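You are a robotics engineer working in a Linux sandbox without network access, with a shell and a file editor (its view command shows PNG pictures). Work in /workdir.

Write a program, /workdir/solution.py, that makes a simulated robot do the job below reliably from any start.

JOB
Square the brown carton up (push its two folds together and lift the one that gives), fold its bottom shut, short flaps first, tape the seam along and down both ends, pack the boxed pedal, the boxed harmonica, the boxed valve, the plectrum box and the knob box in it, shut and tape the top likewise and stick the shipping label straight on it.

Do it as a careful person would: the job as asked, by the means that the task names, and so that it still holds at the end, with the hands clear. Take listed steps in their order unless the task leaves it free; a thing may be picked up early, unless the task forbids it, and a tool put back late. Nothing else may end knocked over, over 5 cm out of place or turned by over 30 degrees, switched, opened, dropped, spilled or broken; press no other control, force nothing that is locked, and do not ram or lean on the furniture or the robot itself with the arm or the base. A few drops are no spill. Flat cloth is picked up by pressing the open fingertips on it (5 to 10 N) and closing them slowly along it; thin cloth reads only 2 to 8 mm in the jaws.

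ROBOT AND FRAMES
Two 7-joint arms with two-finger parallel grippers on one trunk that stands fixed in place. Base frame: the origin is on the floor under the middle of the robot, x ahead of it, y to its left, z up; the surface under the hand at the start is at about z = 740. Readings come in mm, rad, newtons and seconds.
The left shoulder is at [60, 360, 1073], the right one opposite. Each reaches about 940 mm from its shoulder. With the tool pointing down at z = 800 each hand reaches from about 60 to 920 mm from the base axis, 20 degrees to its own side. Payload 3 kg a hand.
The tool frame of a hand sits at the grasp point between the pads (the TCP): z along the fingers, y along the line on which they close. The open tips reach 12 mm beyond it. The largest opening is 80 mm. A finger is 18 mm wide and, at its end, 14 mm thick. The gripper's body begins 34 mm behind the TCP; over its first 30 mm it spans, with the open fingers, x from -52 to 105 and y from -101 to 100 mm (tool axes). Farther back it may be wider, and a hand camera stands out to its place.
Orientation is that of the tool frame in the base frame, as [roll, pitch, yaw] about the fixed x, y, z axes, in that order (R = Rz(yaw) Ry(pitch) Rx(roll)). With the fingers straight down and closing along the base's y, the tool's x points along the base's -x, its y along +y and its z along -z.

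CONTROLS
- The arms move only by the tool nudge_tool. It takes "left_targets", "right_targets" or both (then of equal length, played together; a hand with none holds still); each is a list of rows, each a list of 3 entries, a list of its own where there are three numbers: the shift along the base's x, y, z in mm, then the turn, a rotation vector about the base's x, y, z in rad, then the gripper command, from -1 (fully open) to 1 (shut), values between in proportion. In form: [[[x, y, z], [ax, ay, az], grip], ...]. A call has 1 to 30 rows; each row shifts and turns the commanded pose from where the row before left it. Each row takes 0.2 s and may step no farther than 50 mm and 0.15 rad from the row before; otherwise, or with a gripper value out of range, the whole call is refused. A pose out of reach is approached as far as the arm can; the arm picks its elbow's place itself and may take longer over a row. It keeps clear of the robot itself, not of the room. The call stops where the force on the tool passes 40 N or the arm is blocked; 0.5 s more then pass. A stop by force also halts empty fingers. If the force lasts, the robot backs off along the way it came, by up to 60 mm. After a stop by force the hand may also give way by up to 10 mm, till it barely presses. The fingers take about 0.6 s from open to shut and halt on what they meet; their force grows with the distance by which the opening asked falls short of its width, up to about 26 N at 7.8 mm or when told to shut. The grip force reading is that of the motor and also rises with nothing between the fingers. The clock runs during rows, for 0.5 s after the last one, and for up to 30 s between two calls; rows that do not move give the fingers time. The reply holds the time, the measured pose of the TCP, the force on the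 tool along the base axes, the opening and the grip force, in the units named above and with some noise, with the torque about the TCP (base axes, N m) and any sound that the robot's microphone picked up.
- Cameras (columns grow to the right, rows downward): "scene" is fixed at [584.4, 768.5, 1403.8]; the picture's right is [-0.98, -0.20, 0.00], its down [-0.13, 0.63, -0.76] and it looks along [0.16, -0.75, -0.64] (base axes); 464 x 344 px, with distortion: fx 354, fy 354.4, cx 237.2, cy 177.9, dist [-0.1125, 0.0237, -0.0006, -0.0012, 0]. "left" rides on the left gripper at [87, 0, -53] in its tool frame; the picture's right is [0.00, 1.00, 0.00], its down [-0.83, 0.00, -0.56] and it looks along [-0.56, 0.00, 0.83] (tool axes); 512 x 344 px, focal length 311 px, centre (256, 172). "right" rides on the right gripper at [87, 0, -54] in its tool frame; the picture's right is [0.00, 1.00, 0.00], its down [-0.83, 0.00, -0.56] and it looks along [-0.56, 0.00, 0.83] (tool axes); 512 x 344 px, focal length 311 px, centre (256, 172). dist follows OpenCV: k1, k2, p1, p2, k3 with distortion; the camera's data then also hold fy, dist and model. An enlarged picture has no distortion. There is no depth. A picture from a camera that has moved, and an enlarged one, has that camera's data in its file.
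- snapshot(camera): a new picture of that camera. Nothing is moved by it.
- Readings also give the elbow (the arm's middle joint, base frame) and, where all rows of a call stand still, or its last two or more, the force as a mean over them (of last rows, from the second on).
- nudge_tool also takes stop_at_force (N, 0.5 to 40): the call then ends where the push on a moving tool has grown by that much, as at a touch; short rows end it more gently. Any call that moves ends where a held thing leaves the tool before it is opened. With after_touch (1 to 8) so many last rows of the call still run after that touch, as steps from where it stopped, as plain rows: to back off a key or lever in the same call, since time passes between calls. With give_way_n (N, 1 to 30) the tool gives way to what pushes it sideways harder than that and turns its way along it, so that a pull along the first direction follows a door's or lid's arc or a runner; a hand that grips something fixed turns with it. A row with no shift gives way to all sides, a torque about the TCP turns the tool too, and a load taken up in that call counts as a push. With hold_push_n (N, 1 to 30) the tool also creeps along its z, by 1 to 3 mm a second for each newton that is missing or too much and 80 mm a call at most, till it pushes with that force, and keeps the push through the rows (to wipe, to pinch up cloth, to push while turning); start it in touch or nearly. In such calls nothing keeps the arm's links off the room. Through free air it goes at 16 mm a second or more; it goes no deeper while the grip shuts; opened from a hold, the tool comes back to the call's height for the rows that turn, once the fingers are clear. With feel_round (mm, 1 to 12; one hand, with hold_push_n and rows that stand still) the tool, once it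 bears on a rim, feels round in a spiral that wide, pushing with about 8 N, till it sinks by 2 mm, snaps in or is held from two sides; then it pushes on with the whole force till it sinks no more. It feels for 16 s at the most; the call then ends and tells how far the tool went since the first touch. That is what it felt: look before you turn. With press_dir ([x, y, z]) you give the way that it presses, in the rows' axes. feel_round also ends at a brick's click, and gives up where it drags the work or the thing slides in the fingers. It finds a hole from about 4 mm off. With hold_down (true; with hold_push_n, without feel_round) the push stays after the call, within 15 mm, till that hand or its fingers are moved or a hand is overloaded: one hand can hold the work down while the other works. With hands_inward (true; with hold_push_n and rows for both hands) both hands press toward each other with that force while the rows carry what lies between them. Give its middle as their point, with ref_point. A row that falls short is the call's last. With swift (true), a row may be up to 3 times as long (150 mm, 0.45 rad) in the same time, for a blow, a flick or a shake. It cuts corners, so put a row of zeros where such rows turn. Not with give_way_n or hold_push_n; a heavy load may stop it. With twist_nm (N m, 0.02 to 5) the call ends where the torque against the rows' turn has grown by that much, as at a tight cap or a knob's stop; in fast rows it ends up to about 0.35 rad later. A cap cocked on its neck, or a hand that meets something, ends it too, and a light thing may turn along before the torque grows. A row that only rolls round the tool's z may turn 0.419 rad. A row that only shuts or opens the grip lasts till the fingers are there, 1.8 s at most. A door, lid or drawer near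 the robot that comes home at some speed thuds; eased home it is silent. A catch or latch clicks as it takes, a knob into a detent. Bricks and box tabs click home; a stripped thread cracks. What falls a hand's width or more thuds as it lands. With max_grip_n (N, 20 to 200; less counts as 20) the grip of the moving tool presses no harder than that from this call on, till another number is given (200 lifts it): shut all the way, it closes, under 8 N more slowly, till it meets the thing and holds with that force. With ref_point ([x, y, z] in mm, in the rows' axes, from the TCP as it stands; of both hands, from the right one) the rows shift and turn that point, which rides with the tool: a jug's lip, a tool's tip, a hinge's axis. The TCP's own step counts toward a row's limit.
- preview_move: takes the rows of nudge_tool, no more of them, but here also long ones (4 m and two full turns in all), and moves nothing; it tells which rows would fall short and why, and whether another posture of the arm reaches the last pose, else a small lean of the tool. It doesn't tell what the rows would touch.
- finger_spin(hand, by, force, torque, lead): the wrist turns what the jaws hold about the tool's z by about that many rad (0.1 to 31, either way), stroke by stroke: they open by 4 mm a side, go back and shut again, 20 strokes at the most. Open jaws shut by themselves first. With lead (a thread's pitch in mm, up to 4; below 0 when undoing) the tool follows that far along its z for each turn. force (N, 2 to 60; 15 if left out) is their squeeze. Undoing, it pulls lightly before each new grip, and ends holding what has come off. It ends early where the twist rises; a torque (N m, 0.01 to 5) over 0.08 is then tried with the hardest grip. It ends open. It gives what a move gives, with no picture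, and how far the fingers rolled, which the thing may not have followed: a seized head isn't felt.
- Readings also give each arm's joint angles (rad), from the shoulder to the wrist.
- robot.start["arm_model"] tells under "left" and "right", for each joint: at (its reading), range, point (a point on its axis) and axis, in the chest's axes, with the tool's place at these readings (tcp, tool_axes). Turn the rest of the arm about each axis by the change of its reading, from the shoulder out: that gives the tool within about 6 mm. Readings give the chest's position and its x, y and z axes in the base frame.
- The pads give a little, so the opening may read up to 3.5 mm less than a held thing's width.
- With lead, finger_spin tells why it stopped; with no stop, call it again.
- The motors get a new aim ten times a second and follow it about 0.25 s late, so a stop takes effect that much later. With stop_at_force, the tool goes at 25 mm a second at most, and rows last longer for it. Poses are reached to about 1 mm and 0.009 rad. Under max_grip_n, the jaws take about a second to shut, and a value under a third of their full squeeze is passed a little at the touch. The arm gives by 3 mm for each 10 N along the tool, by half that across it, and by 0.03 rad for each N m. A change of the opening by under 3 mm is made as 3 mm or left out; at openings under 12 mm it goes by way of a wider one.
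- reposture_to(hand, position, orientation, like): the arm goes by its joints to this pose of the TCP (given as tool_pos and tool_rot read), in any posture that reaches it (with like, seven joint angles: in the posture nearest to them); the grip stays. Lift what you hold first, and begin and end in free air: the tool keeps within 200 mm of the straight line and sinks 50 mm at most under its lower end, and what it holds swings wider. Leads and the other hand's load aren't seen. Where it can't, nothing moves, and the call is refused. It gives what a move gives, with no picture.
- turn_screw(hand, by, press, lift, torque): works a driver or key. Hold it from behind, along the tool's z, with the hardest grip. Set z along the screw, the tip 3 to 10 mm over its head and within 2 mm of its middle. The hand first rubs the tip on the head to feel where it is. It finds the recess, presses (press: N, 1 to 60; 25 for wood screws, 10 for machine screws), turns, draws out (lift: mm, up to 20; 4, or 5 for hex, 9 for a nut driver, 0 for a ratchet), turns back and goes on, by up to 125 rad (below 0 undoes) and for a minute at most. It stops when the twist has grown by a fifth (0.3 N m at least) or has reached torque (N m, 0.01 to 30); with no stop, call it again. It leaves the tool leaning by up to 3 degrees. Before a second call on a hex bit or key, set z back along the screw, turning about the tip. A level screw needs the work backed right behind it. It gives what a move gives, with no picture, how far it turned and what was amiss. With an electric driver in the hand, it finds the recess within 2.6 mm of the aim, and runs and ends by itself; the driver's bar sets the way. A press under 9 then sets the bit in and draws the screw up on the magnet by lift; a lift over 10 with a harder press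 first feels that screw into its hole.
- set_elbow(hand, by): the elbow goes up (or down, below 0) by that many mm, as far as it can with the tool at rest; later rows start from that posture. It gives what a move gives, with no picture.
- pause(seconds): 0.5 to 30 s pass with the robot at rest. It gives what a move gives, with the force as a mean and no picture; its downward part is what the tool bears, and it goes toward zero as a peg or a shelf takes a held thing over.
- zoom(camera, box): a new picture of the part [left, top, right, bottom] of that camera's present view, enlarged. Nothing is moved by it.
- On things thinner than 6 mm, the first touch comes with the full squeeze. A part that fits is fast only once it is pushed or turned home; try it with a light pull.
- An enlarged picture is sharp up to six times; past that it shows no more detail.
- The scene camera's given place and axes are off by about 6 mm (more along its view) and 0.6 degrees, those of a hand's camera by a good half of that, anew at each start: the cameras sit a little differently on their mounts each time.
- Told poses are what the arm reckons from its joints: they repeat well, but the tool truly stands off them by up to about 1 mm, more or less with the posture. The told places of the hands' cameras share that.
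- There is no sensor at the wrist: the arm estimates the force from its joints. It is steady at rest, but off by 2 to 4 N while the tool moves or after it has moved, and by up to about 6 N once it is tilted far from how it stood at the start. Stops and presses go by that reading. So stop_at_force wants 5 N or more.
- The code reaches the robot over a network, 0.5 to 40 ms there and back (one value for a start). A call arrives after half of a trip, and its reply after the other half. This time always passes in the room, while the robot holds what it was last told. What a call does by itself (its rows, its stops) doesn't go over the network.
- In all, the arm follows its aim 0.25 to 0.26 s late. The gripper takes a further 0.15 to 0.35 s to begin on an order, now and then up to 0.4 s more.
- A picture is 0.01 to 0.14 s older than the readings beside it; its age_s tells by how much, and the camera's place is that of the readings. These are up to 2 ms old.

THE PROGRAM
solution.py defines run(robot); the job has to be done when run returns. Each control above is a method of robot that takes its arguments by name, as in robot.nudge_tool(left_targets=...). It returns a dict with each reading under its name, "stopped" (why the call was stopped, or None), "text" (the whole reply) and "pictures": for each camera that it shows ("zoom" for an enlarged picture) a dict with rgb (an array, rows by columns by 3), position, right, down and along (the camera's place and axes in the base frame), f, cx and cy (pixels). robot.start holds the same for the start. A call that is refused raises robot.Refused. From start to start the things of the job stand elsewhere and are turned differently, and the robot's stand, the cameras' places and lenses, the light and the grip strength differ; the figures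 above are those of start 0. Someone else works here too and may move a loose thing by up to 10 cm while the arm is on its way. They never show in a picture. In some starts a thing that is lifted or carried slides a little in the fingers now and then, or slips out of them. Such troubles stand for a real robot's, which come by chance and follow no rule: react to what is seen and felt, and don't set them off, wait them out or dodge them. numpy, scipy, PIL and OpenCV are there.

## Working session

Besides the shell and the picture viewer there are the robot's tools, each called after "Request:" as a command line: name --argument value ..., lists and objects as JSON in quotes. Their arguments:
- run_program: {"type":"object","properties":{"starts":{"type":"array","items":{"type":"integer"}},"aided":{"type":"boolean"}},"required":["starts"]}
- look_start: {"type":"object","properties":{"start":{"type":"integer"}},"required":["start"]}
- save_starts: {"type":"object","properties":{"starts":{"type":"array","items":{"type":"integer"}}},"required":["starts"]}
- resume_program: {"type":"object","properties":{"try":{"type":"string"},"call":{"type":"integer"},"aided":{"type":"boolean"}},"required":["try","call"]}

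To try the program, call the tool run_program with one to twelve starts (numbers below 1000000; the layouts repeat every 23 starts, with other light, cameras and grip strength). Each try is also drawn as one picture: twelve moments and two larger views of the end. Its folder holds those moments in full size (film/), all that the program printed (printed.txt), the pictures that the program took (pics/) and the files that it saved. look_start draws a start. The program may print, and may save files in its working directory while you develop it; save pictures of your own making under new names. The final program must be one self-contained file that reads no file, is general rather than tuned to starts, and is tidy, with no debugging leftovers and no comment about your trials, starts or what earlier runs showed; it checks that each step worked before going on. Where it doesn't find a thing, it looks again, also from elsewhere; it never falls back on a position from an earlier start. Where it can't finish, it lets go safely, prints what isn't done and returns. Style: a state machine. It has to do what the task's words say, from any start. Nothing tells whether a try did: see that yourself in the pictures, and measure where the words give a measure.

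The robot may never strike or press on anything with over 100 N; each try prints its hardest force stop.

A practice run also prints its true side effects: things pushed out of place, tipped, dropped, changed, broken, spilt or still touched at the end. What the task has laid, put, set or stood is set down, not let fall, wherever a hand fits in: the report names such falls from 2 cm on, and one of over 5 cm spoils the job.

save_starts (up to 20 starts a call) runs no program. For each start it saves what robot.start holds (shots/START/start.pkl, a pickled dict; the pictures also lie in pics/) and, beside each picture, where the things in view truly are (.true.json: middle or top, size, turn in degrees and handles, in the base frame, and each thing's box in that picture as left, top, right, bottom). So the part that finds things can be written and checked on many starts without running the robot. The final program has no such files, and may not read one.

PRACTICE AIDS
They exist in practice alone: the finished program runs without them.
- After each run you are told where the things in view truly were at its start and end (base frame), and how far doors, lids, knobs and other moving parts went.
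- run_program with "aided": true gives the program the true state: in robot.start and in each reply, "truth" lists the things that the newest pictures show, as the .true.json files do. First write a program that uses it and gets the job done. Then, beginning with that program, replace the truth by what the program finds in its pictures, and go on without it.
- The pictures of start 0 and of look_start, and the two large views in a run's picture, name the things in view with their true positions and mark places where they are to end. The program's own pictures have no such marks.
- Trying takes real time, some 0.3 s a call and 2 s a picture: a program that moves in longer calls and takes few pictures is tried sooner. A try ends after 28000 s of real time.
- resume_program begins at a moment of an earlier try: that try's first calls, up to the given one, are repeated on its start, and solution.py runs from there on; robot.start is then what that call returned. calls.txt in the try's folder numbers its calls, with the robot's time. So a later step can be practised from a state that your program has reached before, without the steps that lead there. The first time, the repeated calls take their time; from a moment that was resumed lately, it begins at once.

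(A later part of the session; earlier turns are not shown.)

```bash
cd /workdir && cat src/p1* src/p2* src/p3*
```

```text
"""Erect, tape, pack and label a carton with two arms.

Lengths are in mm and angles in degrees, in the robot's base frame, unless a name says otherwise.
"""
import functools
import itertools
import math
from collections import Counter
from dataclasses import dataclass, replace

import cv2
import numpy as np
from scipy.optimize import least_squares
from scipy.spatial.transform import Rotation


class Setback(Exception):
    """A step did not have the effect that it should have had."""


class Dropped(Setback):
    """The thing in the hand has slipped out of it."""


# ---------------------------------------------------------------------------- geometry

X, Y, Z = np.eye(3)
DOWN = np.diag([-1.0, 1.0, -1.0])       # tool pointing down, its camera toward the robot
SIDE = {"left": 1, "right": -1}
TABLE = 740.0


def vec(*values):
    return np.array(values, float)


def unit(v):
    return v / np.linalg.norm(v, axis=-1, keepdims=True)


def sind(angle):
    return math.sin(math.radians(angle))


def cosd(angle):
    return math.cos(math.radians(angle))


def rot(axis, angle):
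    return Rotation.from_rotvec(unit(axis) * math.radians(angle)).as_matrix()


def frame(z, x):
    """The orientation with this z axis whose x axis comes nearest to x."""
    z = unit(z)
    y = unit(np.cross(z, x))
    return np.column_stack([np.cross(y, z), y, z])


def wrapped(angle, period):
    """The angle modulo period, centred on zero."""
    return (angle + period / 2) % period - period / 2


def placed(points, pose):
    """Points given in a thing's own frame, with the thing at pose (x, y, yaw)."""
    return points @ rot(Z, pose[2]).T + vec(pose[0], pose[1], 0)


# ---------------------------------------------------------------------------- pictures

class View:
    """A hand camera's picture. mount corrects the camera's told place (mm) and axes (degrees)."""

    def __init__(self, picture, mount):
        self.picture = picture
        self.remount(mount)
        self.log = np.log(picture["rgb"].astype(np.float32) + 10)
        red, green, blue = cv2.split(self.log)
        self.channels = cv2.merge([(red + green + blue) / 3, 2 * (red - green), 2 * (green - blue)])
        self.clear = np.zeros(red.shape, np.float32)       # what the open fingers leave free
        self.clear[3:-3, 3:-3] = 1
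        self.clear[int(picture["cy"]) + 90:, np.abs(np.arange(red.shape[1]) - picture["cx"]) > 108] = 0
        self.slopes = {}

    def remount(self, mount):
        told = np.array([self.picture[axis] for axis in ("right", "down", "along")])
        self.eye = self.picture["position"] + mount[:3] @ told
        self.axes = Rotation.from_rotvec(mount[3:], degrees=True).as_matrix() @ told
        self.centre = vec(self.picture["cx"], self.picture["cy"]) - 0.5

    def project(self, points):
        ahead = (points - self.eye) @ self.axes.T
        return ahead[..., :2] / np.maximum(ahead[..., 2:], 1) * self.picture["f"] + self.centre

    def on_level(self, pixels, z):
        """Where the rays through these pixels meet the height z."""
        rays = (pixels - self.centre) / self.picture["f"] @ self.axes[:2] + self.axes[2]
        return self.eye + rays * (z - self.eye[2]) / rays[..., 2:]

    def sample(self, image, pixels):
        flat = pixels.reshape(-1, 2).astype(np.float32)
        grid = np.pad(flat, ((0, -len(flat) % 256), (0, 0))).reshape(-1, 256, 2)
        values = cv2.remap(image, grid, None, cv2.INTER_LINEAR).reshape(grid.size // 2, -1)
        return values[:len(flat)].reshape(pixels.shape[:-1] + image.shape[2:])

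    def shows(self, pixels):
        return self.sample(self.clear, pixels) > 0.9

    def contrast(self, strokes, blur, samples=8):
        """How strong an edge runs along each stroke (a pair of pixels)."""
        if blur not in self.slopes:
            smooth = cv2.GaussianBlur(self.channels, (0, 0), blur)
            self.slopes[blur] = [slope * self.clear[..., None] * blur for slope in np.gradient(smooth, axis=(1, 0))]
        start, end = strokes[..., :1, :], strokes[..., 1:, :]
        pixels = start + (end - start) * ((np.arange(samples) + 0.5) / samples)[:, None]
        across = normals(strokes)
        step = sum(self.sample(slope, pixels).mean(-2) * across[..., i:i + 1]
                   for i, slope in enumerate(self.slopes[blur]))
        return np.linalg.norm(step, axis=-1)


def normals(strokes):
    along = strokes[..., 1, :] - strokes[..., 0, :]
    return unit(np.stack([-along[..., 1], along[..., 0]], -1) + 1e-9)


def cut_up(edges, length):
    """Edges (pairs of points) cut into pieces of about this length."""
    pieces = []
    for start, end in edges:
        marks = np.linspace(start, end, max(1, round(math.dist(start, end) / length)) + 1)
        pieces += zip(marks, marks[1:])
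    return np.array(pieces).reshape(-1, 2, 3)


def search(view, pieces, guess, reach, turn, step=3.0, tries=6):
    """Score and pose (x, y, yaw), within reach and turn of the guess, at which the pieces lie best on edges."""
    radius = np.linalg.norm(pieces[..., :2], axis=-1).max()
    scale = view.picture["f"] / np.linalg.norm(placed(pieces.mean((0, 1)), guess) - view.eye)
    blur = round(max(1.0, 0.5 * step * scale), 1)
    offsets = np.arange(-round(reach / step), round(reach / step) + 1) * step
    shifts = np.array([(guess[0] + x, guess[1] + y, 0) for x in offsets for y in offsets])
    found = []
    for yaw in guess[2] + np.linspace(-turn, turn, 2 * math.ceil(math.radians(turn) * radius / step / 1.4) + 1):
        strokes = view.project(placed(pieces, (0, 0, yaw)) + shifts[:, None, None])
        scores = np.log(view.contrast(strokes, blur, 3 if step > 3 else 6) + 0.008).mean(-1)
        for _ in range(2):
            best = scores.argmax()
            found.append((scores[best], vec(*shifts[best, :2], yaw)))
            scores[np.linalg.norm(shifts - shifts[best], axis=1) < 3 * step] = -np.inf
    found.sort(key=lambda entry: -entry[0])
    if step <= 1.5:
        return found[0]
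    finer = math.degrees(1.5 * step / radius)
    return max((search(view, pieces, pose, step, finer, step / 2, 1) for _, pose in found[:tries]),
               key=lambda entry: entry[0])


def adjust(views, strokes_at, start, spread, reaches=(3, 2, 1.5)):
    """Fit parameters so that strokes_at(parameters), one array for each view, lie on the pictures' edges.

    spread is how far each parameter may be expected to be from start. Returns the parameters and the
    share of the strokes that found an edge.
    """
    values = start
    for reach in reaches:
        shifts = np.linspace(-reach, reach, int(8 * reach) + 1)
        strokes = strokes_at(values)
        strength = np.hstack([view.contrast(own + shifts[:, None, None, None] * normals(own)[:, None], 0.9)
                              for view, own in zip(views, strokes)])
        shown = np.hstack([view.shows(own).all(-1) for view, own in zip(views, strokes)])
        peak = strength.argmax(0)
        found = shown & (peak > 0) & (peak < len(shifts) - 1) & (strength.max(0) > 0.012)
        across = normals(np.vstack(strokes))
        edge = np.vstack(strokes).mean(1) + shifts[peak, None] * across
        weight = found * np.sqrt(np.minimum(strength.max(0) / 0.06, 1))

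        def misses(trial):
            return ((np.vstack(strokes_at(trial)).mean(1) - edge) * across).sum(1)

        values = least_squares(lambda trial: np.r_[weight * misses(trial), 0.3 * (trial - start) / spread],
                               values, loss="soft_l1", f_scale=0.4, x_scale=spread).x
    return values, (found & (np.abs(misses(values)) < 1)).sum() / max(shown.sum(), len(shown) / 2)


# ---------------------------------------------------------------------------- arms

@dataclass(frozen=True)
class Aim:
    """A place, an orientation and an opening for a hand; None leaves it as it is."""
    at: np.ndarray = None
    axes: np.ndarray = None
    opening: float = None

    def moved(self, shift):
        return replace(self, at=self.at + shift)

    def backed(self, distance):
        return self.moved(-distance * self.axes[:, 2])


def shoulder(hand):
    return vec(60, 360 * SIDE[hand], 1073)


def in_reach(hand, aim, limit=692):
    flange = shoulder(hand) - aim.backed(207).at
    along = flange @ aim.axes[:, 2]
    return math.hypot(along, math.sqrt(flange @ flange - along ** 2) - 88) < limit


def leaned(hand, aim):
    """The aim, with the wrist leaned toward the shoulder as far as is needed to reach it."""
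    axis = np.cross(aim.at - shoulder(hand), Z)
    for angle in range(40):
        trial = replace(aim, axes=rot(axis, angle) @ aim.axes)
        if in_reach(hand, trial):
            break
    return trial


def turning(hand, start, end, count):
    """Orientations from start to end, going round the way that the wrist can."""
    def swing_and_twist(axes):
        axis = np.cross(-Z, axes[:, 2])
        swing = unit(axis + 1e-12) * math.atan2(np.linalg.norm(axis), -axes[2, 2])
        rest = Rotation.from_rotvec(-swing).as_matrix() @ axes @ DOWN
        middle = -1.45 * SIDE[hand]
        return np.r_[swing, middle + wrapped(math.atan2(rest[1, 0], rest[0, 0]) - middle, 2 * math.pi)]

    direct = Rotation.from_matrix(end @ start.T)
    if direct.magnitude() < (0.5 if max(start[2, 2], end[2, 2]) < -0.4 else 2.3):
        return Rotation.from_rotvec(np.outer(np.linspace(0, 1, count + 1), direct.as_rotvec()))
    path = np.linspace(swing_and_twist(start), swing_and_twist(end), count + 1)
    return Rotation.from_rotvec(path[:, :3]) * Rotation.from_rotvec(np.outer(path[:, 3], Z))


def both(aim_for):
    """A stage for both hands from a function of the hand and its side."""
    return {hand: aim_for(hand, side) for hand, side in SIDE.items()}


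class Arms:
    """Moves the hands through aims and keeps track of what they were last told."""

    def __init__(self, robot):
        self.robot = robot
        self.reply = robot.start
        self.aim = {hand: self.pose(hand) for hand in SIDE}
        self.heard = ""

    def pose(self, hand):
        axes = Rotation.from_euler("xyz", self.reply[hand + "_tool_rot"]).as_matrix()
        return Aim(vec(*self.reply[hand + "_tool_pos"]), axes, self.reply[hand + "_opening"])

    def force(self, hand):
        return vec(*self.reply[hand + "_force"])

    def resync(self, hand):
        self.aim[hand] = replace(self.pose(hand), opening=self.aim[hand].opening)

    def rows(self, stages, step, turn):
        """The rows of nudge_tool that lead through the stages, by hand."""
        rows = {hand: [] for stage in stages for hand in stage}
        for stage in stages:
            legs, count = {}, 1
            for hand in rows:
                start = self.aim[hand]
                asked = {name: value for name, value in vars(stage.get(hand, start)).items() if value is not None}
                self.aim[hand] = end = replace(start, **asked)
                legs[hand] = start, end
                path = turning(hand, start.axes, end.axes, 12)
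                swing = 12.2 * math.degrees((path[1:] * path[:-1].inv()).magnitude().max())
                count = max(count, math.ceil(math.dist(start.at, end.at) / step), math.ceil(swing / turn))
            for hand, (start, end) in legs.items():
                path = turning(hand, start.axes, end.axes, count)
                grip = float(np.clip(1 - end.opening / 40, -1, 1))
                rows[hand] += [[((end.at - start.at) / count).tolist(), spin.tolist(), grip]
                               for spin in (path[1:] * path[:-1].inv()).as_rotvec()]
        return rows

    def go(self, *stages, step=45, turn=8, wait=0, strict=True, **options):
        """Go through the stages ({hand: Aim}), step mm and turn degrees a row, then stand for wait rows.

        Returns whether a touch that was asked for ended the move.
        """
        rows = self.rows(list(stages) + [{}] * wait, step, turn)
        for first in range(0, max(map(len, rows.values())), 30):
            targets = {hand + "_targets": own[first:first + 30] for hand, own in rows.items()}
            self.reply = self.robot.nudge_tool(**targets, **options)
            self.heard += "".join(line for line in self.reply["text"].splitlines() if "heard" in line)
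            stopped = self.reply["stopped"] or ""
            short = [hand for hand in rows if math.dist(self.pose(hand).at, self.aim[hand].at)
                     > 6 + 0.8 * np.linalg.norm(self.force(hand))]
            if stopped:
                break
        touched = "as was asked" in stopped
        for hand in rows:
            if stopped or hand in short or "hold_push_n" in options:
                self.resync(hand)
        if strict and "left the tool" in stopped:
            raise Dropped(stopped)
        if strict and not touched and (stopped or short and "hold_push_n" not in options):
            raise Setback(stopped or f"the {short[0]} hand did not get to its aim")
        return touched

    def move(self, hand, *aims, **options):
        return self.go(*({hand: aim} for aim in aims), **options)

    def shift(self, hand, by, **options):
        return self.move(hand, self.aim[hand].moved(by), **options)

    def grip(self, hand, opening):
        """Open or shut the fingers; returns the opening that they came to."""
        self.move(hand, Aim(opening=opening), wait=5)
        return self.pose(hand).opening

    def pause(self, seconds):
        self.reply = self.robot.pause(seconds=seconds)

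    def hold_down(self, hand, force, **options):
        self.move(hand, Aim(), wait=5, hold_push_n=force, hold_down=True, **options)

    def lift_off(self, hand, height=45):
        self.shift(hand, height * Z, step=10, strict=False)
        self.resync(hand)

    def park(self, *hands):
        """Raise the hands, bring them to their own sides, and give the arms their usual posture."""
        def raised(hand, aim):
            return leaned(hand, aim.moved(max(0, 1000 - aim.at[2]) * Z))

        rest = both(lambda hand, side: Aim(vec(500, 420 * side, 1080), DOWN, 80))
        away = [hand for hand in hands or SIDE if math.dist(self.aim[hand].at, rest[hand].at) > 1]
        if away:
            self.go({hand: raised(hand, self.aim[hand]) for hand in away}, {hand: rest[hand] for hand in away},
                    strict=False)
        usual = vec(0, -0.33, 0, 2.4, 0, 1.07, 0)
        for hand in away:
            if np.abs(self.reply[hand + "_joint angles"] - usual).max() > 0.45:
                self.reposture(hand, rest[hand], usual)

    def reposture(self, hand, aim, joints):
        """Go to an aim through free air, in the posture nearest to these joint angles."""
        self.reply = self.robot.reposture_to(hand=hand, position=aim.at.tolist(), like=joints.tolist(),
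                                             orientation=Rotation.from_matrix(aim.axes).as_euler("xyz").tolist())
        self.resync(hand)
```

```bash
cd /workdir && cat src/p4*
```

```text
# ---------------------------------------------------------------------------- the things of the job

def rectangle(half_x, half_y, z, length):
    corners = [(half_x, half_y, z), (-half_x, half_y, z), (-half_x, -half_y, z), (half_x, -half_y, z)]
    return cut_up(zip(corners, corners[1:] + corners[:1]), length)


def circle(x, y, z, radius, count):
    points = [(x + radius * cosd(angle), y + radius * sind(angle), z) for angle in np.linspace(0, 360, count + 1)]
    return np.array(list(zip(points, points[1:])))


def flat_outline(length):
    """Edges and slots of the flat carton about its middle; its folds lie to the left and right."""
    def point(x, y):
        return x, y, np.interp(y, (35, 185), (752.5, 747.3))

    edges = [(point(-47, 185.3), point(47, 185.3)), (point(-50, -185.7), point(50, -185.7))]
    for sign in (1, -1):
        for hinge, tip, right, left in ((50.5, 126.7, -182.4, 32.8), (47, 122.8, 37.2, 182)):
            edges.append((point(sign * tip, right), point(sign * tip, left)))
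            edges += [(point(sign * (hinge + 4), y), point(sign * (tip - 2), y)) for y in (right, left)]
    return cut_up(edges, length)


# The tape gun lies on its side; its frame has the roll's hub in the origin and the roller ahead.
GUN_OUTLINE = np.vstack([circle(0, 0, 794, 36.5, 16), circle(0, 0, 794, 54.8, 20),
                         cut_up([((-182, y, 781), (-70, y, 781)) for y in (-16, -37.5)], 20),
                         [((-187.5, -20, 781), (-187.5, -34, 781))]])
GUN_GRIP = vec(-77, -26.7, 770)
GUN_SLANT = 17.4                        # of the fingers on the handle, so that its tail rests on the hand
ROLLER = vec(-175.5, -33.3, 55.7)       # middle of the gun's roller, in the frame of the tool that holds it
BOARD_LEVEL = 746.0
LABEL_LEVEL = 815.0
LABEL_ASIDE = 36.0                      # of the stuck label's middle from the seam
CORNERS = np.array(list(itertools.product((-0.5, 0.5), repeat=3)))

# Logarithms of red / green and green / blue, less those of the carton.
COLOURS = {"card": (0.03, 0.05), "pale": (-0.2, -0.28), "red": (0.72, -0.19), "teal": (-0.72, -0.3),
           "yellow": (-0.03, 0.85), "orange": (0.36, 0.6), "blue": (-0.52, -0.78)}


@dataclass(frozen=True)
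class Goods:
    name: str
    size: tuple
    colour: str


GOODS = PEDAL, HARMONICA, VALVE, KNOBS, PLECTRUMS = (
    Goods("boxed pedal", (100, 50, 36), "teal"), Goods("boxed harmonica", (105, 30, 22), "red"),
    Goods("boxed valve", (72, 26, 26), "yellow"), Goods("knob box", (42, 40, 24), "blue"),
    Goods("plectrum box", (42, 36, 20), "orange"))

# The goods are stacked in the middle, where the hand fits in and no flap sweeps: toward the near end, to the left, top.
PACKING = {PEDAL: (-1, 10, 790), HARMONICA: (-14, 10, 812), VALVE: (15, 10, 816),
           KNOBS: (0, -12, 838), PLECTRUMS: (0, 33, 838)}


@dataclass(frozen=True)
class Block:
    centre: np.ndarray
    axes: np.ndarray
    size: tuple

    def corners(self):
        return self.centre + CORNERS * self.size @ self.axes.T

    def pieces(self):
        return self.centre + block_outline(self.size) @ self.axes.T

    def top(self):
        return self.corners()[:, 2].max()

    def resting_on(self, levels):
        """The block laid flat on the nearest of the levels, if it all but lies there."""
        z = min((level + self.size[2] / 2 for level in levels), key=lambda z: abs(z - self.centre[2] - 2))
        if abs(z - self.centre[2]) > 8 or self.axes[2, 2] < cosd(12):
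            return self
        return Block(vec(*self.centre[:2], z), frame(Z, x=self.axes[:, 0]), self.size)

    def hides(self, points, eye):
        start, ray = (points - self.centre) @ self.axes, (eye - points) @ self.axes + 1e-9
        half = vec(*self.size) / 2 - 0.3
        enter, leave = np.sort([(-half - start) / ray, (half - start) / ray], axis=0)
        return np.maximum(enter.max(1), 0) < np.minimum(leave.min(1), 1)


@functools.cache
def block_outline(size):
    edges = [(a * size, b * size) for a, b in itertools.combinations(CORNERS, 2) if np.sum(a != b) == 1]
    return cut_up([(a + (b - a) * 0.04, b + (a - b) * 0.04) for a, b in edges if math.dist(a, b) > 10], max(size) / 4)


def in_sight(pieces, blocks, eye):
    return ~np.any([block.hides(pieces.mean(1), eye) for block in blocks], axis=0)


@dataclass(frozen=True)
class Carton:
    """The opened carton. Its stance is "lying" (open toward the robot), "bottom up" or "upright".

    flaps are the angles of the near, far, left and right upper flap: 0 upright, 90 shut, below 0 spread.
    skew is what the corners lack of a right angle.
    """
    x: float
    y: float
    yaw: float
    stance: str
    flaps: tuple = (0, 0, 0, 0)
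    skew: float = 0

    @property
    def near(self):
        return rot(Z, self.yaw) @ -X

    @property
    def left(self):
        return rot(Z, self.yaw) @ Y

    @property
    def rim(self):
        return TABLE + (103 if self.stance == "upright" else 177)

    def point(self, near, left, up):
        """A point given from the middle of the rim."""
        return vec(self.x, self.y, self.rim + up) + near * self.near + left * self.left

    def on_flap(self, outward, angle, radius, proud):
        """The point radius from the hinge of the flap on the outward side and proud of its middle plane."""
        half, height = (111.75, -4) if abs(outward @ self.near) > 0.7 else (76.7, 0)
        return (self.point(0, 0, height) + outward * (half - radius * sind(angle) + proud * cosd(angle))
                + Z * (radius * cosd(angle) + proud * sind(angle)))

    def blocks(self):
        """The four upper flaps, the walls and the lower flaps."""
        axes, middle = rot(Z, self.yaw), self.point(0, 0, -50.5)
        if self.stance == "lying":
            axes, middle[2] = axes @ np.column_stack([-Y, Z, -X]), TABLE + 1.75 + 76.75 * cosd(self.skew)
        across, up = axes @ vec(sind(self.skew), cosd(self.skew), 0), axes[:, 2]
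        sides = [(sign * 111.75 * axes[:, 0], across, 150, 47) for sign in (-1, 1)]
        sides += [(sign * 76.75 * across, axes[:, 0], 220, 50.5) for sign in (1, -1)]
        upper, walls, lower = [], [], []
        for (offset, along, width, half), angle in zip(sides, self.flaps):
            outward = unit(offset - along * (offset @ along))
            walls.append(Block(middle + offset, np.column_stack([along, up, outward]), (width, 2 * half, 3.5)))
            for flaps, end, fold in ((upper, up, angle), (lower, -up, 90 if self.stance == "upright" else 0)):
                away = end * cosd(fold) - outward * sind(fold)
                flaps.append(Block(middle + offset + half * end + 38.3 * away,
                                   np.column_stack([along, away, np.cross(along, away)]), (width - 6, 75, 3.5)))
        return upper + walls + lower


# ---------------------------------------------------------------------------- finding them

def camera_aim(hand, target, distance, tilt, bearing, turn):
    """The aim that puts the camera at distance from target, tilted from above toward bearing.

    A bearing of 0 is the robot's side and 90 its left; turn is that of the hand about the vertical.
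    """
    mounted = np.column_stack([Y, vec(-0.826, 0, -0.5636), vec(-0.5636, 0, 0.826)])
    homeward = unit((shoulder(hand) - target) * vec(1, 1, 0))
    for give in np.arange(0, 1.5, 0.03):
        back = unit(vec(-cosd(bearing) * sind(tilt), sind(bearing) * sind(tilt), cosd(tilt)) + give * homeward)
        camera = frame(-back, x=np.cross(rot(Z, turn) @ X, -back))
        axes = Rotation.from_matrix(camera @ mounted.T).as_matrix()
        aim = Aim(target + distance * back - axes @ vec(87, 0, -53.5), axes, 80)
        if in_reach(hand, aim):
            break
    return aim


def hull_of(pixels):
    return cv2.convexHull(pixels.astype(np.float32))


def overlap(hull, pixels):
    """Shared area of a hull and that of the pixels, as a share of the area that they cover."""
    other = hull_of(pixels)
    shared = cv2.intersectConvexConvex(hull, other)[0]
    return shared / (cv2.contourArea(hull) + cv2.contourArea(other) - shared)


class Eyes:
    """Finds the things of the job with the hands' cameras."""

    def __init__(self, arms):
        self.arms = arms
        self.mount = {hand: np.zeros(6) for hand in SIDE}
        self.brown = {}

    def snap(self, hand):
        self.arms.move(hand, Aim(), wait=2)
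        return View(self.arms.robot.snapshot(camera=hand)["pictures"][hand], self.mount[hand])

    def look(self, hand, target, distance, tilt, bearing, turn):
        aim, now = camera_aim(hand, target, distance, tilt, bearing, turn), self.arms.aim[hand]
        rise = aim.at[2] - now.at[2]
        corner = leaned(hand, now.moved(rise * Z) if rise > 0 else aim.moved(-rise * Z))
        self.arms.move(hand, *([corner] if min(aim.at[2], now.at[2]) < 1030 else []), aim)
        return self.snap(hand)

    def fit(self, views, pieces, pose):
        """Pose (x, y, yaw) and support of an outline that lies about at pose."""
        return adjust(views, lambda trial: [view.project(placed(pieces, trial)) for view in views], pose, vec(4, 4, 2))

    def patches(self, hand, view, colour):
        """Hulls of the patches of one colour."""
        tint = cv2.GaussianBlur(view.channels, (0, 0), 0.8)[..., 1:] / 2 - self.brown[hand]
        nearest = np.linalg.norm(tint[:, :, None] - vec(*COLOURS.values()), axis=-1).argmin(-1)
        mask = ((nearest == list(COLOURS).index(colour)) & (view.channels[..., 0] > 3.2)).astype(np.uint8)
        square = np.ones((2, 2), np.uint8)
        mask = cv2.dilate(cv2.erode(mask, square, anchor=(0, 0)), square, anchor=(1, 1))
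        count, labels = cv2.connectedComponents(cv2.dilate(mask, np.ones((3, 3), np.uint8)))
        found = [np.argwhere((labels == label) & (mask > 0))[:, ::-1] for label in range(1, count)]
        return [hull_of(pixels) for pixels in found if len(pixels) > 60]

    def flat(self, guess):
        """Pose of the flat carton, looked for around the guess and then to either side of it."""
        for aside in (0, 150, -150):
            view = self.look("left", vec(guess[0], guess[1] + aside, TABLE), 470, 8, 0, -180)
            _, pose = search(view, flat_outline(70), vec(guess[0], guess[1] + aside, 0), 140, 35, 5, 12)
            pose, support = self.fit([view], flat_outline(35), pose)
            if support > 0.5:
                return pose, view
        raise Setback("the flat carton is not to be seen")

    def calibrate(self, hand, flat):
        """Learn how a camera sits, and how it sees brown, from three sides of the flat carton."""
        side, middle, pieces = SIDE[hand], vec(flat[0], flat[1], 750), flat_outline(35)
        self.mount[hand] = np.zeros(6)
        views = [self.look(hand, middle - 25 * X, 380, 0, 0, -180 * side),
                 self.look(hand, middle, 420, 25, 70 * side, -90 * side),
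                 self.look(hand, middle, 380, 32, 0, 0)]
        corners, seen = rectangle(110, 170, 750, 400)[:, 0], []
        for view in views:
            pose = search(view, pieces, flat, 15, 2)[1]

            def strokes(mount):
                view.remount(mount)
                return [view.project(placed(pieces, pose))]

            mount, support = adjust([view], strokes, np.zeros(6), vec(4, 4, 6, 0.4, 0.4, 0.4), (4, 3, 2, 1.5))
            if support < 0.6:
                raise Setback(f"the {hand} camera does not see the flat carton where it was")
            view.remount(mount)
            seen.append(view.project(placed(corners, pose)))

        def misses(values):
            for view in views:
                view.remount(values[3:])
            pixels = [view.project(placed(corners, values[:3])) for view in views]
            return np.r_[np.ravel(np.subtract(pixels, seen)), values[3:6] / 4, values[6:] / 0.25]

        values = least_squares(misses, np.r_[flat, np.zeros(6)]).x
        if np.abs(misses(values)).max() > 4:
            raise Setback("the flat carton moved between two pictures")
        self.mount[hand] = values[3:]
        spots = placed(vec(*itertools.product(range(-40, 41, 5), range(-120, 121, 5), [750])), flat)
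        self.brown[hand] = np.median(views[0].sample(views[0].channels, views[0].project(spots)), axis=0)[1:] / 2
        return values[:3]

    def table_edge(self, view, flat):
        """How far ahead the table's front edge is."""
        view.remount(self.mount["left"])
        line = cut_up([((0, -160, TABLE), (0, 160, TABLE))], 30)
        x, y, yaw = search(view, line, vec(flat[0] - 200, flat[1], 0), 90, 4, 4)[1]
        return x - (flat[1] - y) * math.tan(math.radians(yaw))

    def board(self, flat):
        """Pose of the board with the goods, to the left of the flat carton."""
        outline = np.vstack([rectangle(155, 85, 749, 50), rectangle(151, 81, 749, 50)])
        for bearing in (0, 90, -60):
            guess = vec(flat[0] + 25, flat[1] + 320, 0)
            view = self.look("left", vec(*guess[:2], TABLE), 430, 14, bearing, -90)
            pose, support = self.fit([view], outline, search(view, outline, guess, 110, 20, 4, 12)[1])
            if support > 0.4:
                return pose
        raise Setback("the goods board is not to be seen")

    def gun(self, guess):
        """Pose of the tape gun, which has to lie on its side."""
        for aside, distance in ((0, 330), (0, 480), (180, 480), (-120, 480)):
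            view = self.look("right", vec(guess[0] - 40, guess[1] + aside, 780), distance, 12, 0, 90)
            for hull in self.patches("right", view, "red"):
                spots = view.on_level(hull[:, 0], 794)[:, :2].astype(np.float32)
                (x, y), radius = cv2.minEnclosingCircle(spots)
                if 28 < radius < 48 and cv2.contourArea(spots) > 2.2 * radius ** 2:
                    pose, support = self.fit([view], GUN_OUTLINE, search(view, GUN_OUTLINE, vec(x, y, 0), 6, 180)[1])
                    if support > 0.6:
                        return vec(pose[0], pose[1], wrapped(pose[2], 360))
        raise Setback("the tape gun is not to be seen lying on the table")

    def gun_lies_at(self, pose):
        """Whether the right camera, from where it is, shows the gun's hub in its place."""
        view = self.snap("right")
        hub = view.project(placed(circle(0, 0, 794, 36.5, 16)[:, 0], pose))
        return any(overlap(hull, hub) > 0.6 for hull in self.patches("right", view, "red"))

    def label(self, guess, distance):
        """Pose of the label on its feeder; its free end points back along its x."""
        outline = rectangle(57, 38, LABEL_LEVEL, 25)
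        for further, bearing in ((0, 40), (100, 0), (200, 80)):
            view = self.look("right", vec(*guess[:2], LABEL_LEVEL), distance + further, 18, bearing, 90)
            rough = search(view, outline, vec(guess[0], guess[1], 0), 140, 50, 4, 12)[1]
            pose, support = self.fit([view], outline, rough)
            if support > 0.45:
                return pose
        raise Setback("the label is not to be seen on its feeder")

    def stuck_label(self, carton):
        """Pose of the label on the shut carton."""
        outline, guess = rectangle(57, 38, carton.rim + 2, 25), vec(*carton.point(0, LABEL_ASIDE, 0)[:2], carton.yaw)
        for tilt, bearing in ((10, 90), (30, 0)):
            view = self.look("left", vec(*guess[:2], carton.rim), 280, tilt, bearing, -90)
            pose, support = self.fit([view], outline, search(view, outline, guess, 30, 15)[1])
            if support > 0.5:
                return pose
        raise Setback("the label is not to be seen on the carton")

    def carton(self, guess):
        """The opened carton, with the angles of its flaps and corners."""
        middle = vec(guess.x, guess.y, 830 if guess.stance == "lying" else guess.rim - 20)
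        for distance, bearing, reach, turn in ((380, 40, 21, 6), (450, 10, 120, 30), (450, 70, 120, 90)):
            views = [self.look("left", middle, distance, 10, 90, -90),
                     self.look("left", middle, distance, 45, bearing, -bearing)]
            carton, support = fit_carton(views, guess, reach, turn)
            if support > 0.5:
                return carton
        raise Setback("the carton is not to be seen as it should stand")

    def goods(self, item, places):
        """The block that an item fills; it is looked for at each of the places in turn."""
        for place, tilt in itertools.chain(zip(places, itertools.repeat(18)), zip(places, itertools.repeat(50))):
            first = self.look("left", place, 380, tilt, 0, 0)
            for hull in self.likely(first, item, place):
                spot = first.on_level(hull[:, 0].mean(0), place[2])
                second = self.look("left", spot, 230 if spot[2] < 775 else 260, 18, 90, -90)
                for other in self.likely(second, item, spot):
                    block = fit_goods([first, second], [hull, other], item, spot)
                    if block:
                        return block
        raise Setback(f"the {item.name} is not to be seen")

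    def lies_at(self, item, block):
        """Whether the left camera, from where it is, shows an item in its place."""
        view = self.snap("left")
        corners = view.project(block.corners())
        return any(overlap(hull, pixels) > 0.7 for hull in self.patches("left", view, item.colour)
                   for pixels in (corners, corners[1::2]))

    def likely(self, view, item, place):
        """Up to two patches that have an item's colour and about its size, the nearest to the place first."""
        found = []
        for hull in self.patches("left", view, item.colour):
            spots = view.on_level(hull[:, 0], place[2]).astype(np.float32)
            if 0.3 < cv2.contourArea(spots[:, :2].copy()) / (item.size[0] * item.size[1]) < 3.5:
                found.append((math.dist(spots.mean(0), place), hull))
        return [hull for _, hull in sorted(found, key=lambda entry: entry[0])[:2]]

    def tape_cover(self, carton):
        """The shares of the seam, and of the way down the near and the far end, that show tape."""
        def share(view, spots):
            blue = view.sample(cv2.blur(view.channels[..., 2], (3, 3)) / 2, view.project(
                spots[:, None] + vec(-55, -12, 12, 55)[:, None] * carton.left))
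            return float(np.mean(blue[:, 1:3].min(1) - blue[:, ::3].mean(1) > 0.12))

        above = self.look("left", carton.point(40, 0, 0), 330, 40, 0, 0)
        beyond = self.look("left", carton.point(-113, 0, -25), 260, 62, 125, -125)
        return (share(above, np.linspace(carton.point(-108, 0, 2), carton.point(108, 0, 2), 36)),
                share(above, np.linspace(carton.point(113.5, 0, -6), carton.point(113.5, 0, -50), 12)),
                share(beyond, np.linspace(carton.point(-113.5, 0, -6), carton.point(-113.5, 0, -50), 12)))


def fit_carton(views, guess, reach, turn):
    """The carton as two pictures show it, and the support for that."""
    def visible(view, carton, parts=slice(None)):
        blocks = carton.blocks()
        pieces = np.vstack([block.pieces() for block in blocks[parts]])
        return pieces, in_sight(pieces, blocks, view.eye)

    def evidence(carton, parts=slice(None)):
        total = 0
        for view in views:
            pieces, sight = visible(view, carton, parts)
            strokes = view.project(pieces)
            sight &= view.shows(strokes).all(-1)
            total += np.log((view.contrast(strokes, 1.2) + 0.008) / 0.03)[sight].sum()
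        return total

    def with_flap(carton, index, angle):
        return replace(carton, flaps=carton.flaps[:index] + (angle,) + carton.flaps[index + 1:])

    def slid(carton, view, reach, turn):
        pieces, sight = visible(view, carton)
        pieces = placed(pieces[sight] - vec(carton.x, carton.y, 0), (0, 0, -carton.yaw))
        x, y, yaw = search(view, pieces[::1 if reach < 30 else 2], vec(carton.x, carton.y, carton.yaw), reach, turn,
                           3 if reach < 30 else 6)[1]
        return replace(carton, x=x, y=y, yaw=yaw)

    def bent(carton):
        if carton.stance == "lying":
            return max((replace(carton, skew=skew) for skew in round(carton.skew) + np.arange(-20, 21, 2)), key=evidence)
        for index in (2, 3, 0, 1):
            carton = max((with_flap(carton, index, angle) for angle in np.arange(-75, 100, 2.5)),
                         key=lambda trial: evidence(trial, slice(index, index + 1)))
        return carton

    carton = max((bent(slid(guess, view, reach, turn)) for view in views), key=evidence)
    carton = bent(slid(carton, views[0], 6, 2))
    sights = [visible(view, carton)[1] for view in views]

    def carton_at(values):
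        return Carton(*values[:3], carton.stance, tuple(values[3:7]), values[7])

    def strokes(values):
        pieces = np.vstack([block.pieces() for block in carton_at(values).blocks()])
        return [view.project(pieces[sight]) for view, sight in zip(views, sights)]

    values, support = adjust(views, strokes, vec(carton.x, carton.y, carton.yaw, *carton.flaps, carton.skew),
                             vec(3, 3, 1, 3, 3, 3, 3, 2), (2, 1.5))
    return carton_at(values), support


def fit_goods(views, hulls, item, place):
    """The block that a patch in each of two pictures shows, or None where the two disagree."""
    ways = vec(*((cosd(angle), sind(angle)) for angle in range(0, 360, 10))).T
    extents = np.hstack([(hull[:, 0] @ ways).max(0) + 0.5 for hull in hulls])
    spots = views[-1].on_level(hulls[-1][:, 0], place[2])[:, :2].astype(np.float32)
    (x, y), sides, yaw = cv2.minAreaRect(spots)
    yaw += 90 * (sides[0] < sides[1])

    def block_at(values, size):
        return Block(values[:3], Rotation.from_euler("xyz", values[3:], degrees=True).as_matrix(), size)

    def misses(values, size):
        """A patch holds the lit top, and may hold the shaded sides."""
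        reach = np.hstack([view.project(block_at(values, size).corners()) @ ways for view in views])
        top, whole = reach[1::2].max(0), reach.max(0)
        return np.r_[extents - np.clip(extents, top, whole), 0.05 * (extents - top), values[3:5]]

    def refined(size):
        fit = min((least_squares(misses, vec(x, y, place[2], 0, 0, yaw + aside), args=(size,), loss="soft_l1")
                   for aside in (0, 90)), key=lambda trial: trial.cost)
        lid = rectangle(size[0] / 2, size[1] / 2, size[2] / 2, max(size) / 5)

        def strokes(values):
            block = block_at(values, size)
            return [view.project(block.centre + lid @ block.axes.T) for view in views]

        values, support = adjust(views, strokes, fit.x, vec(2, 2, 2, 0.2, 0.2, 2), (3, 2))
        return support - np.abs(misses(values, size)).mean() / 2, block_at(values, size)

    long, wide, high = item.size
    score, block = max(map(refined, {(long, wide, high), (long, high, wide), (wide, high, long)}),
                       key=lambda entry: entry[0])
    return block if score > 0.2 else None
```

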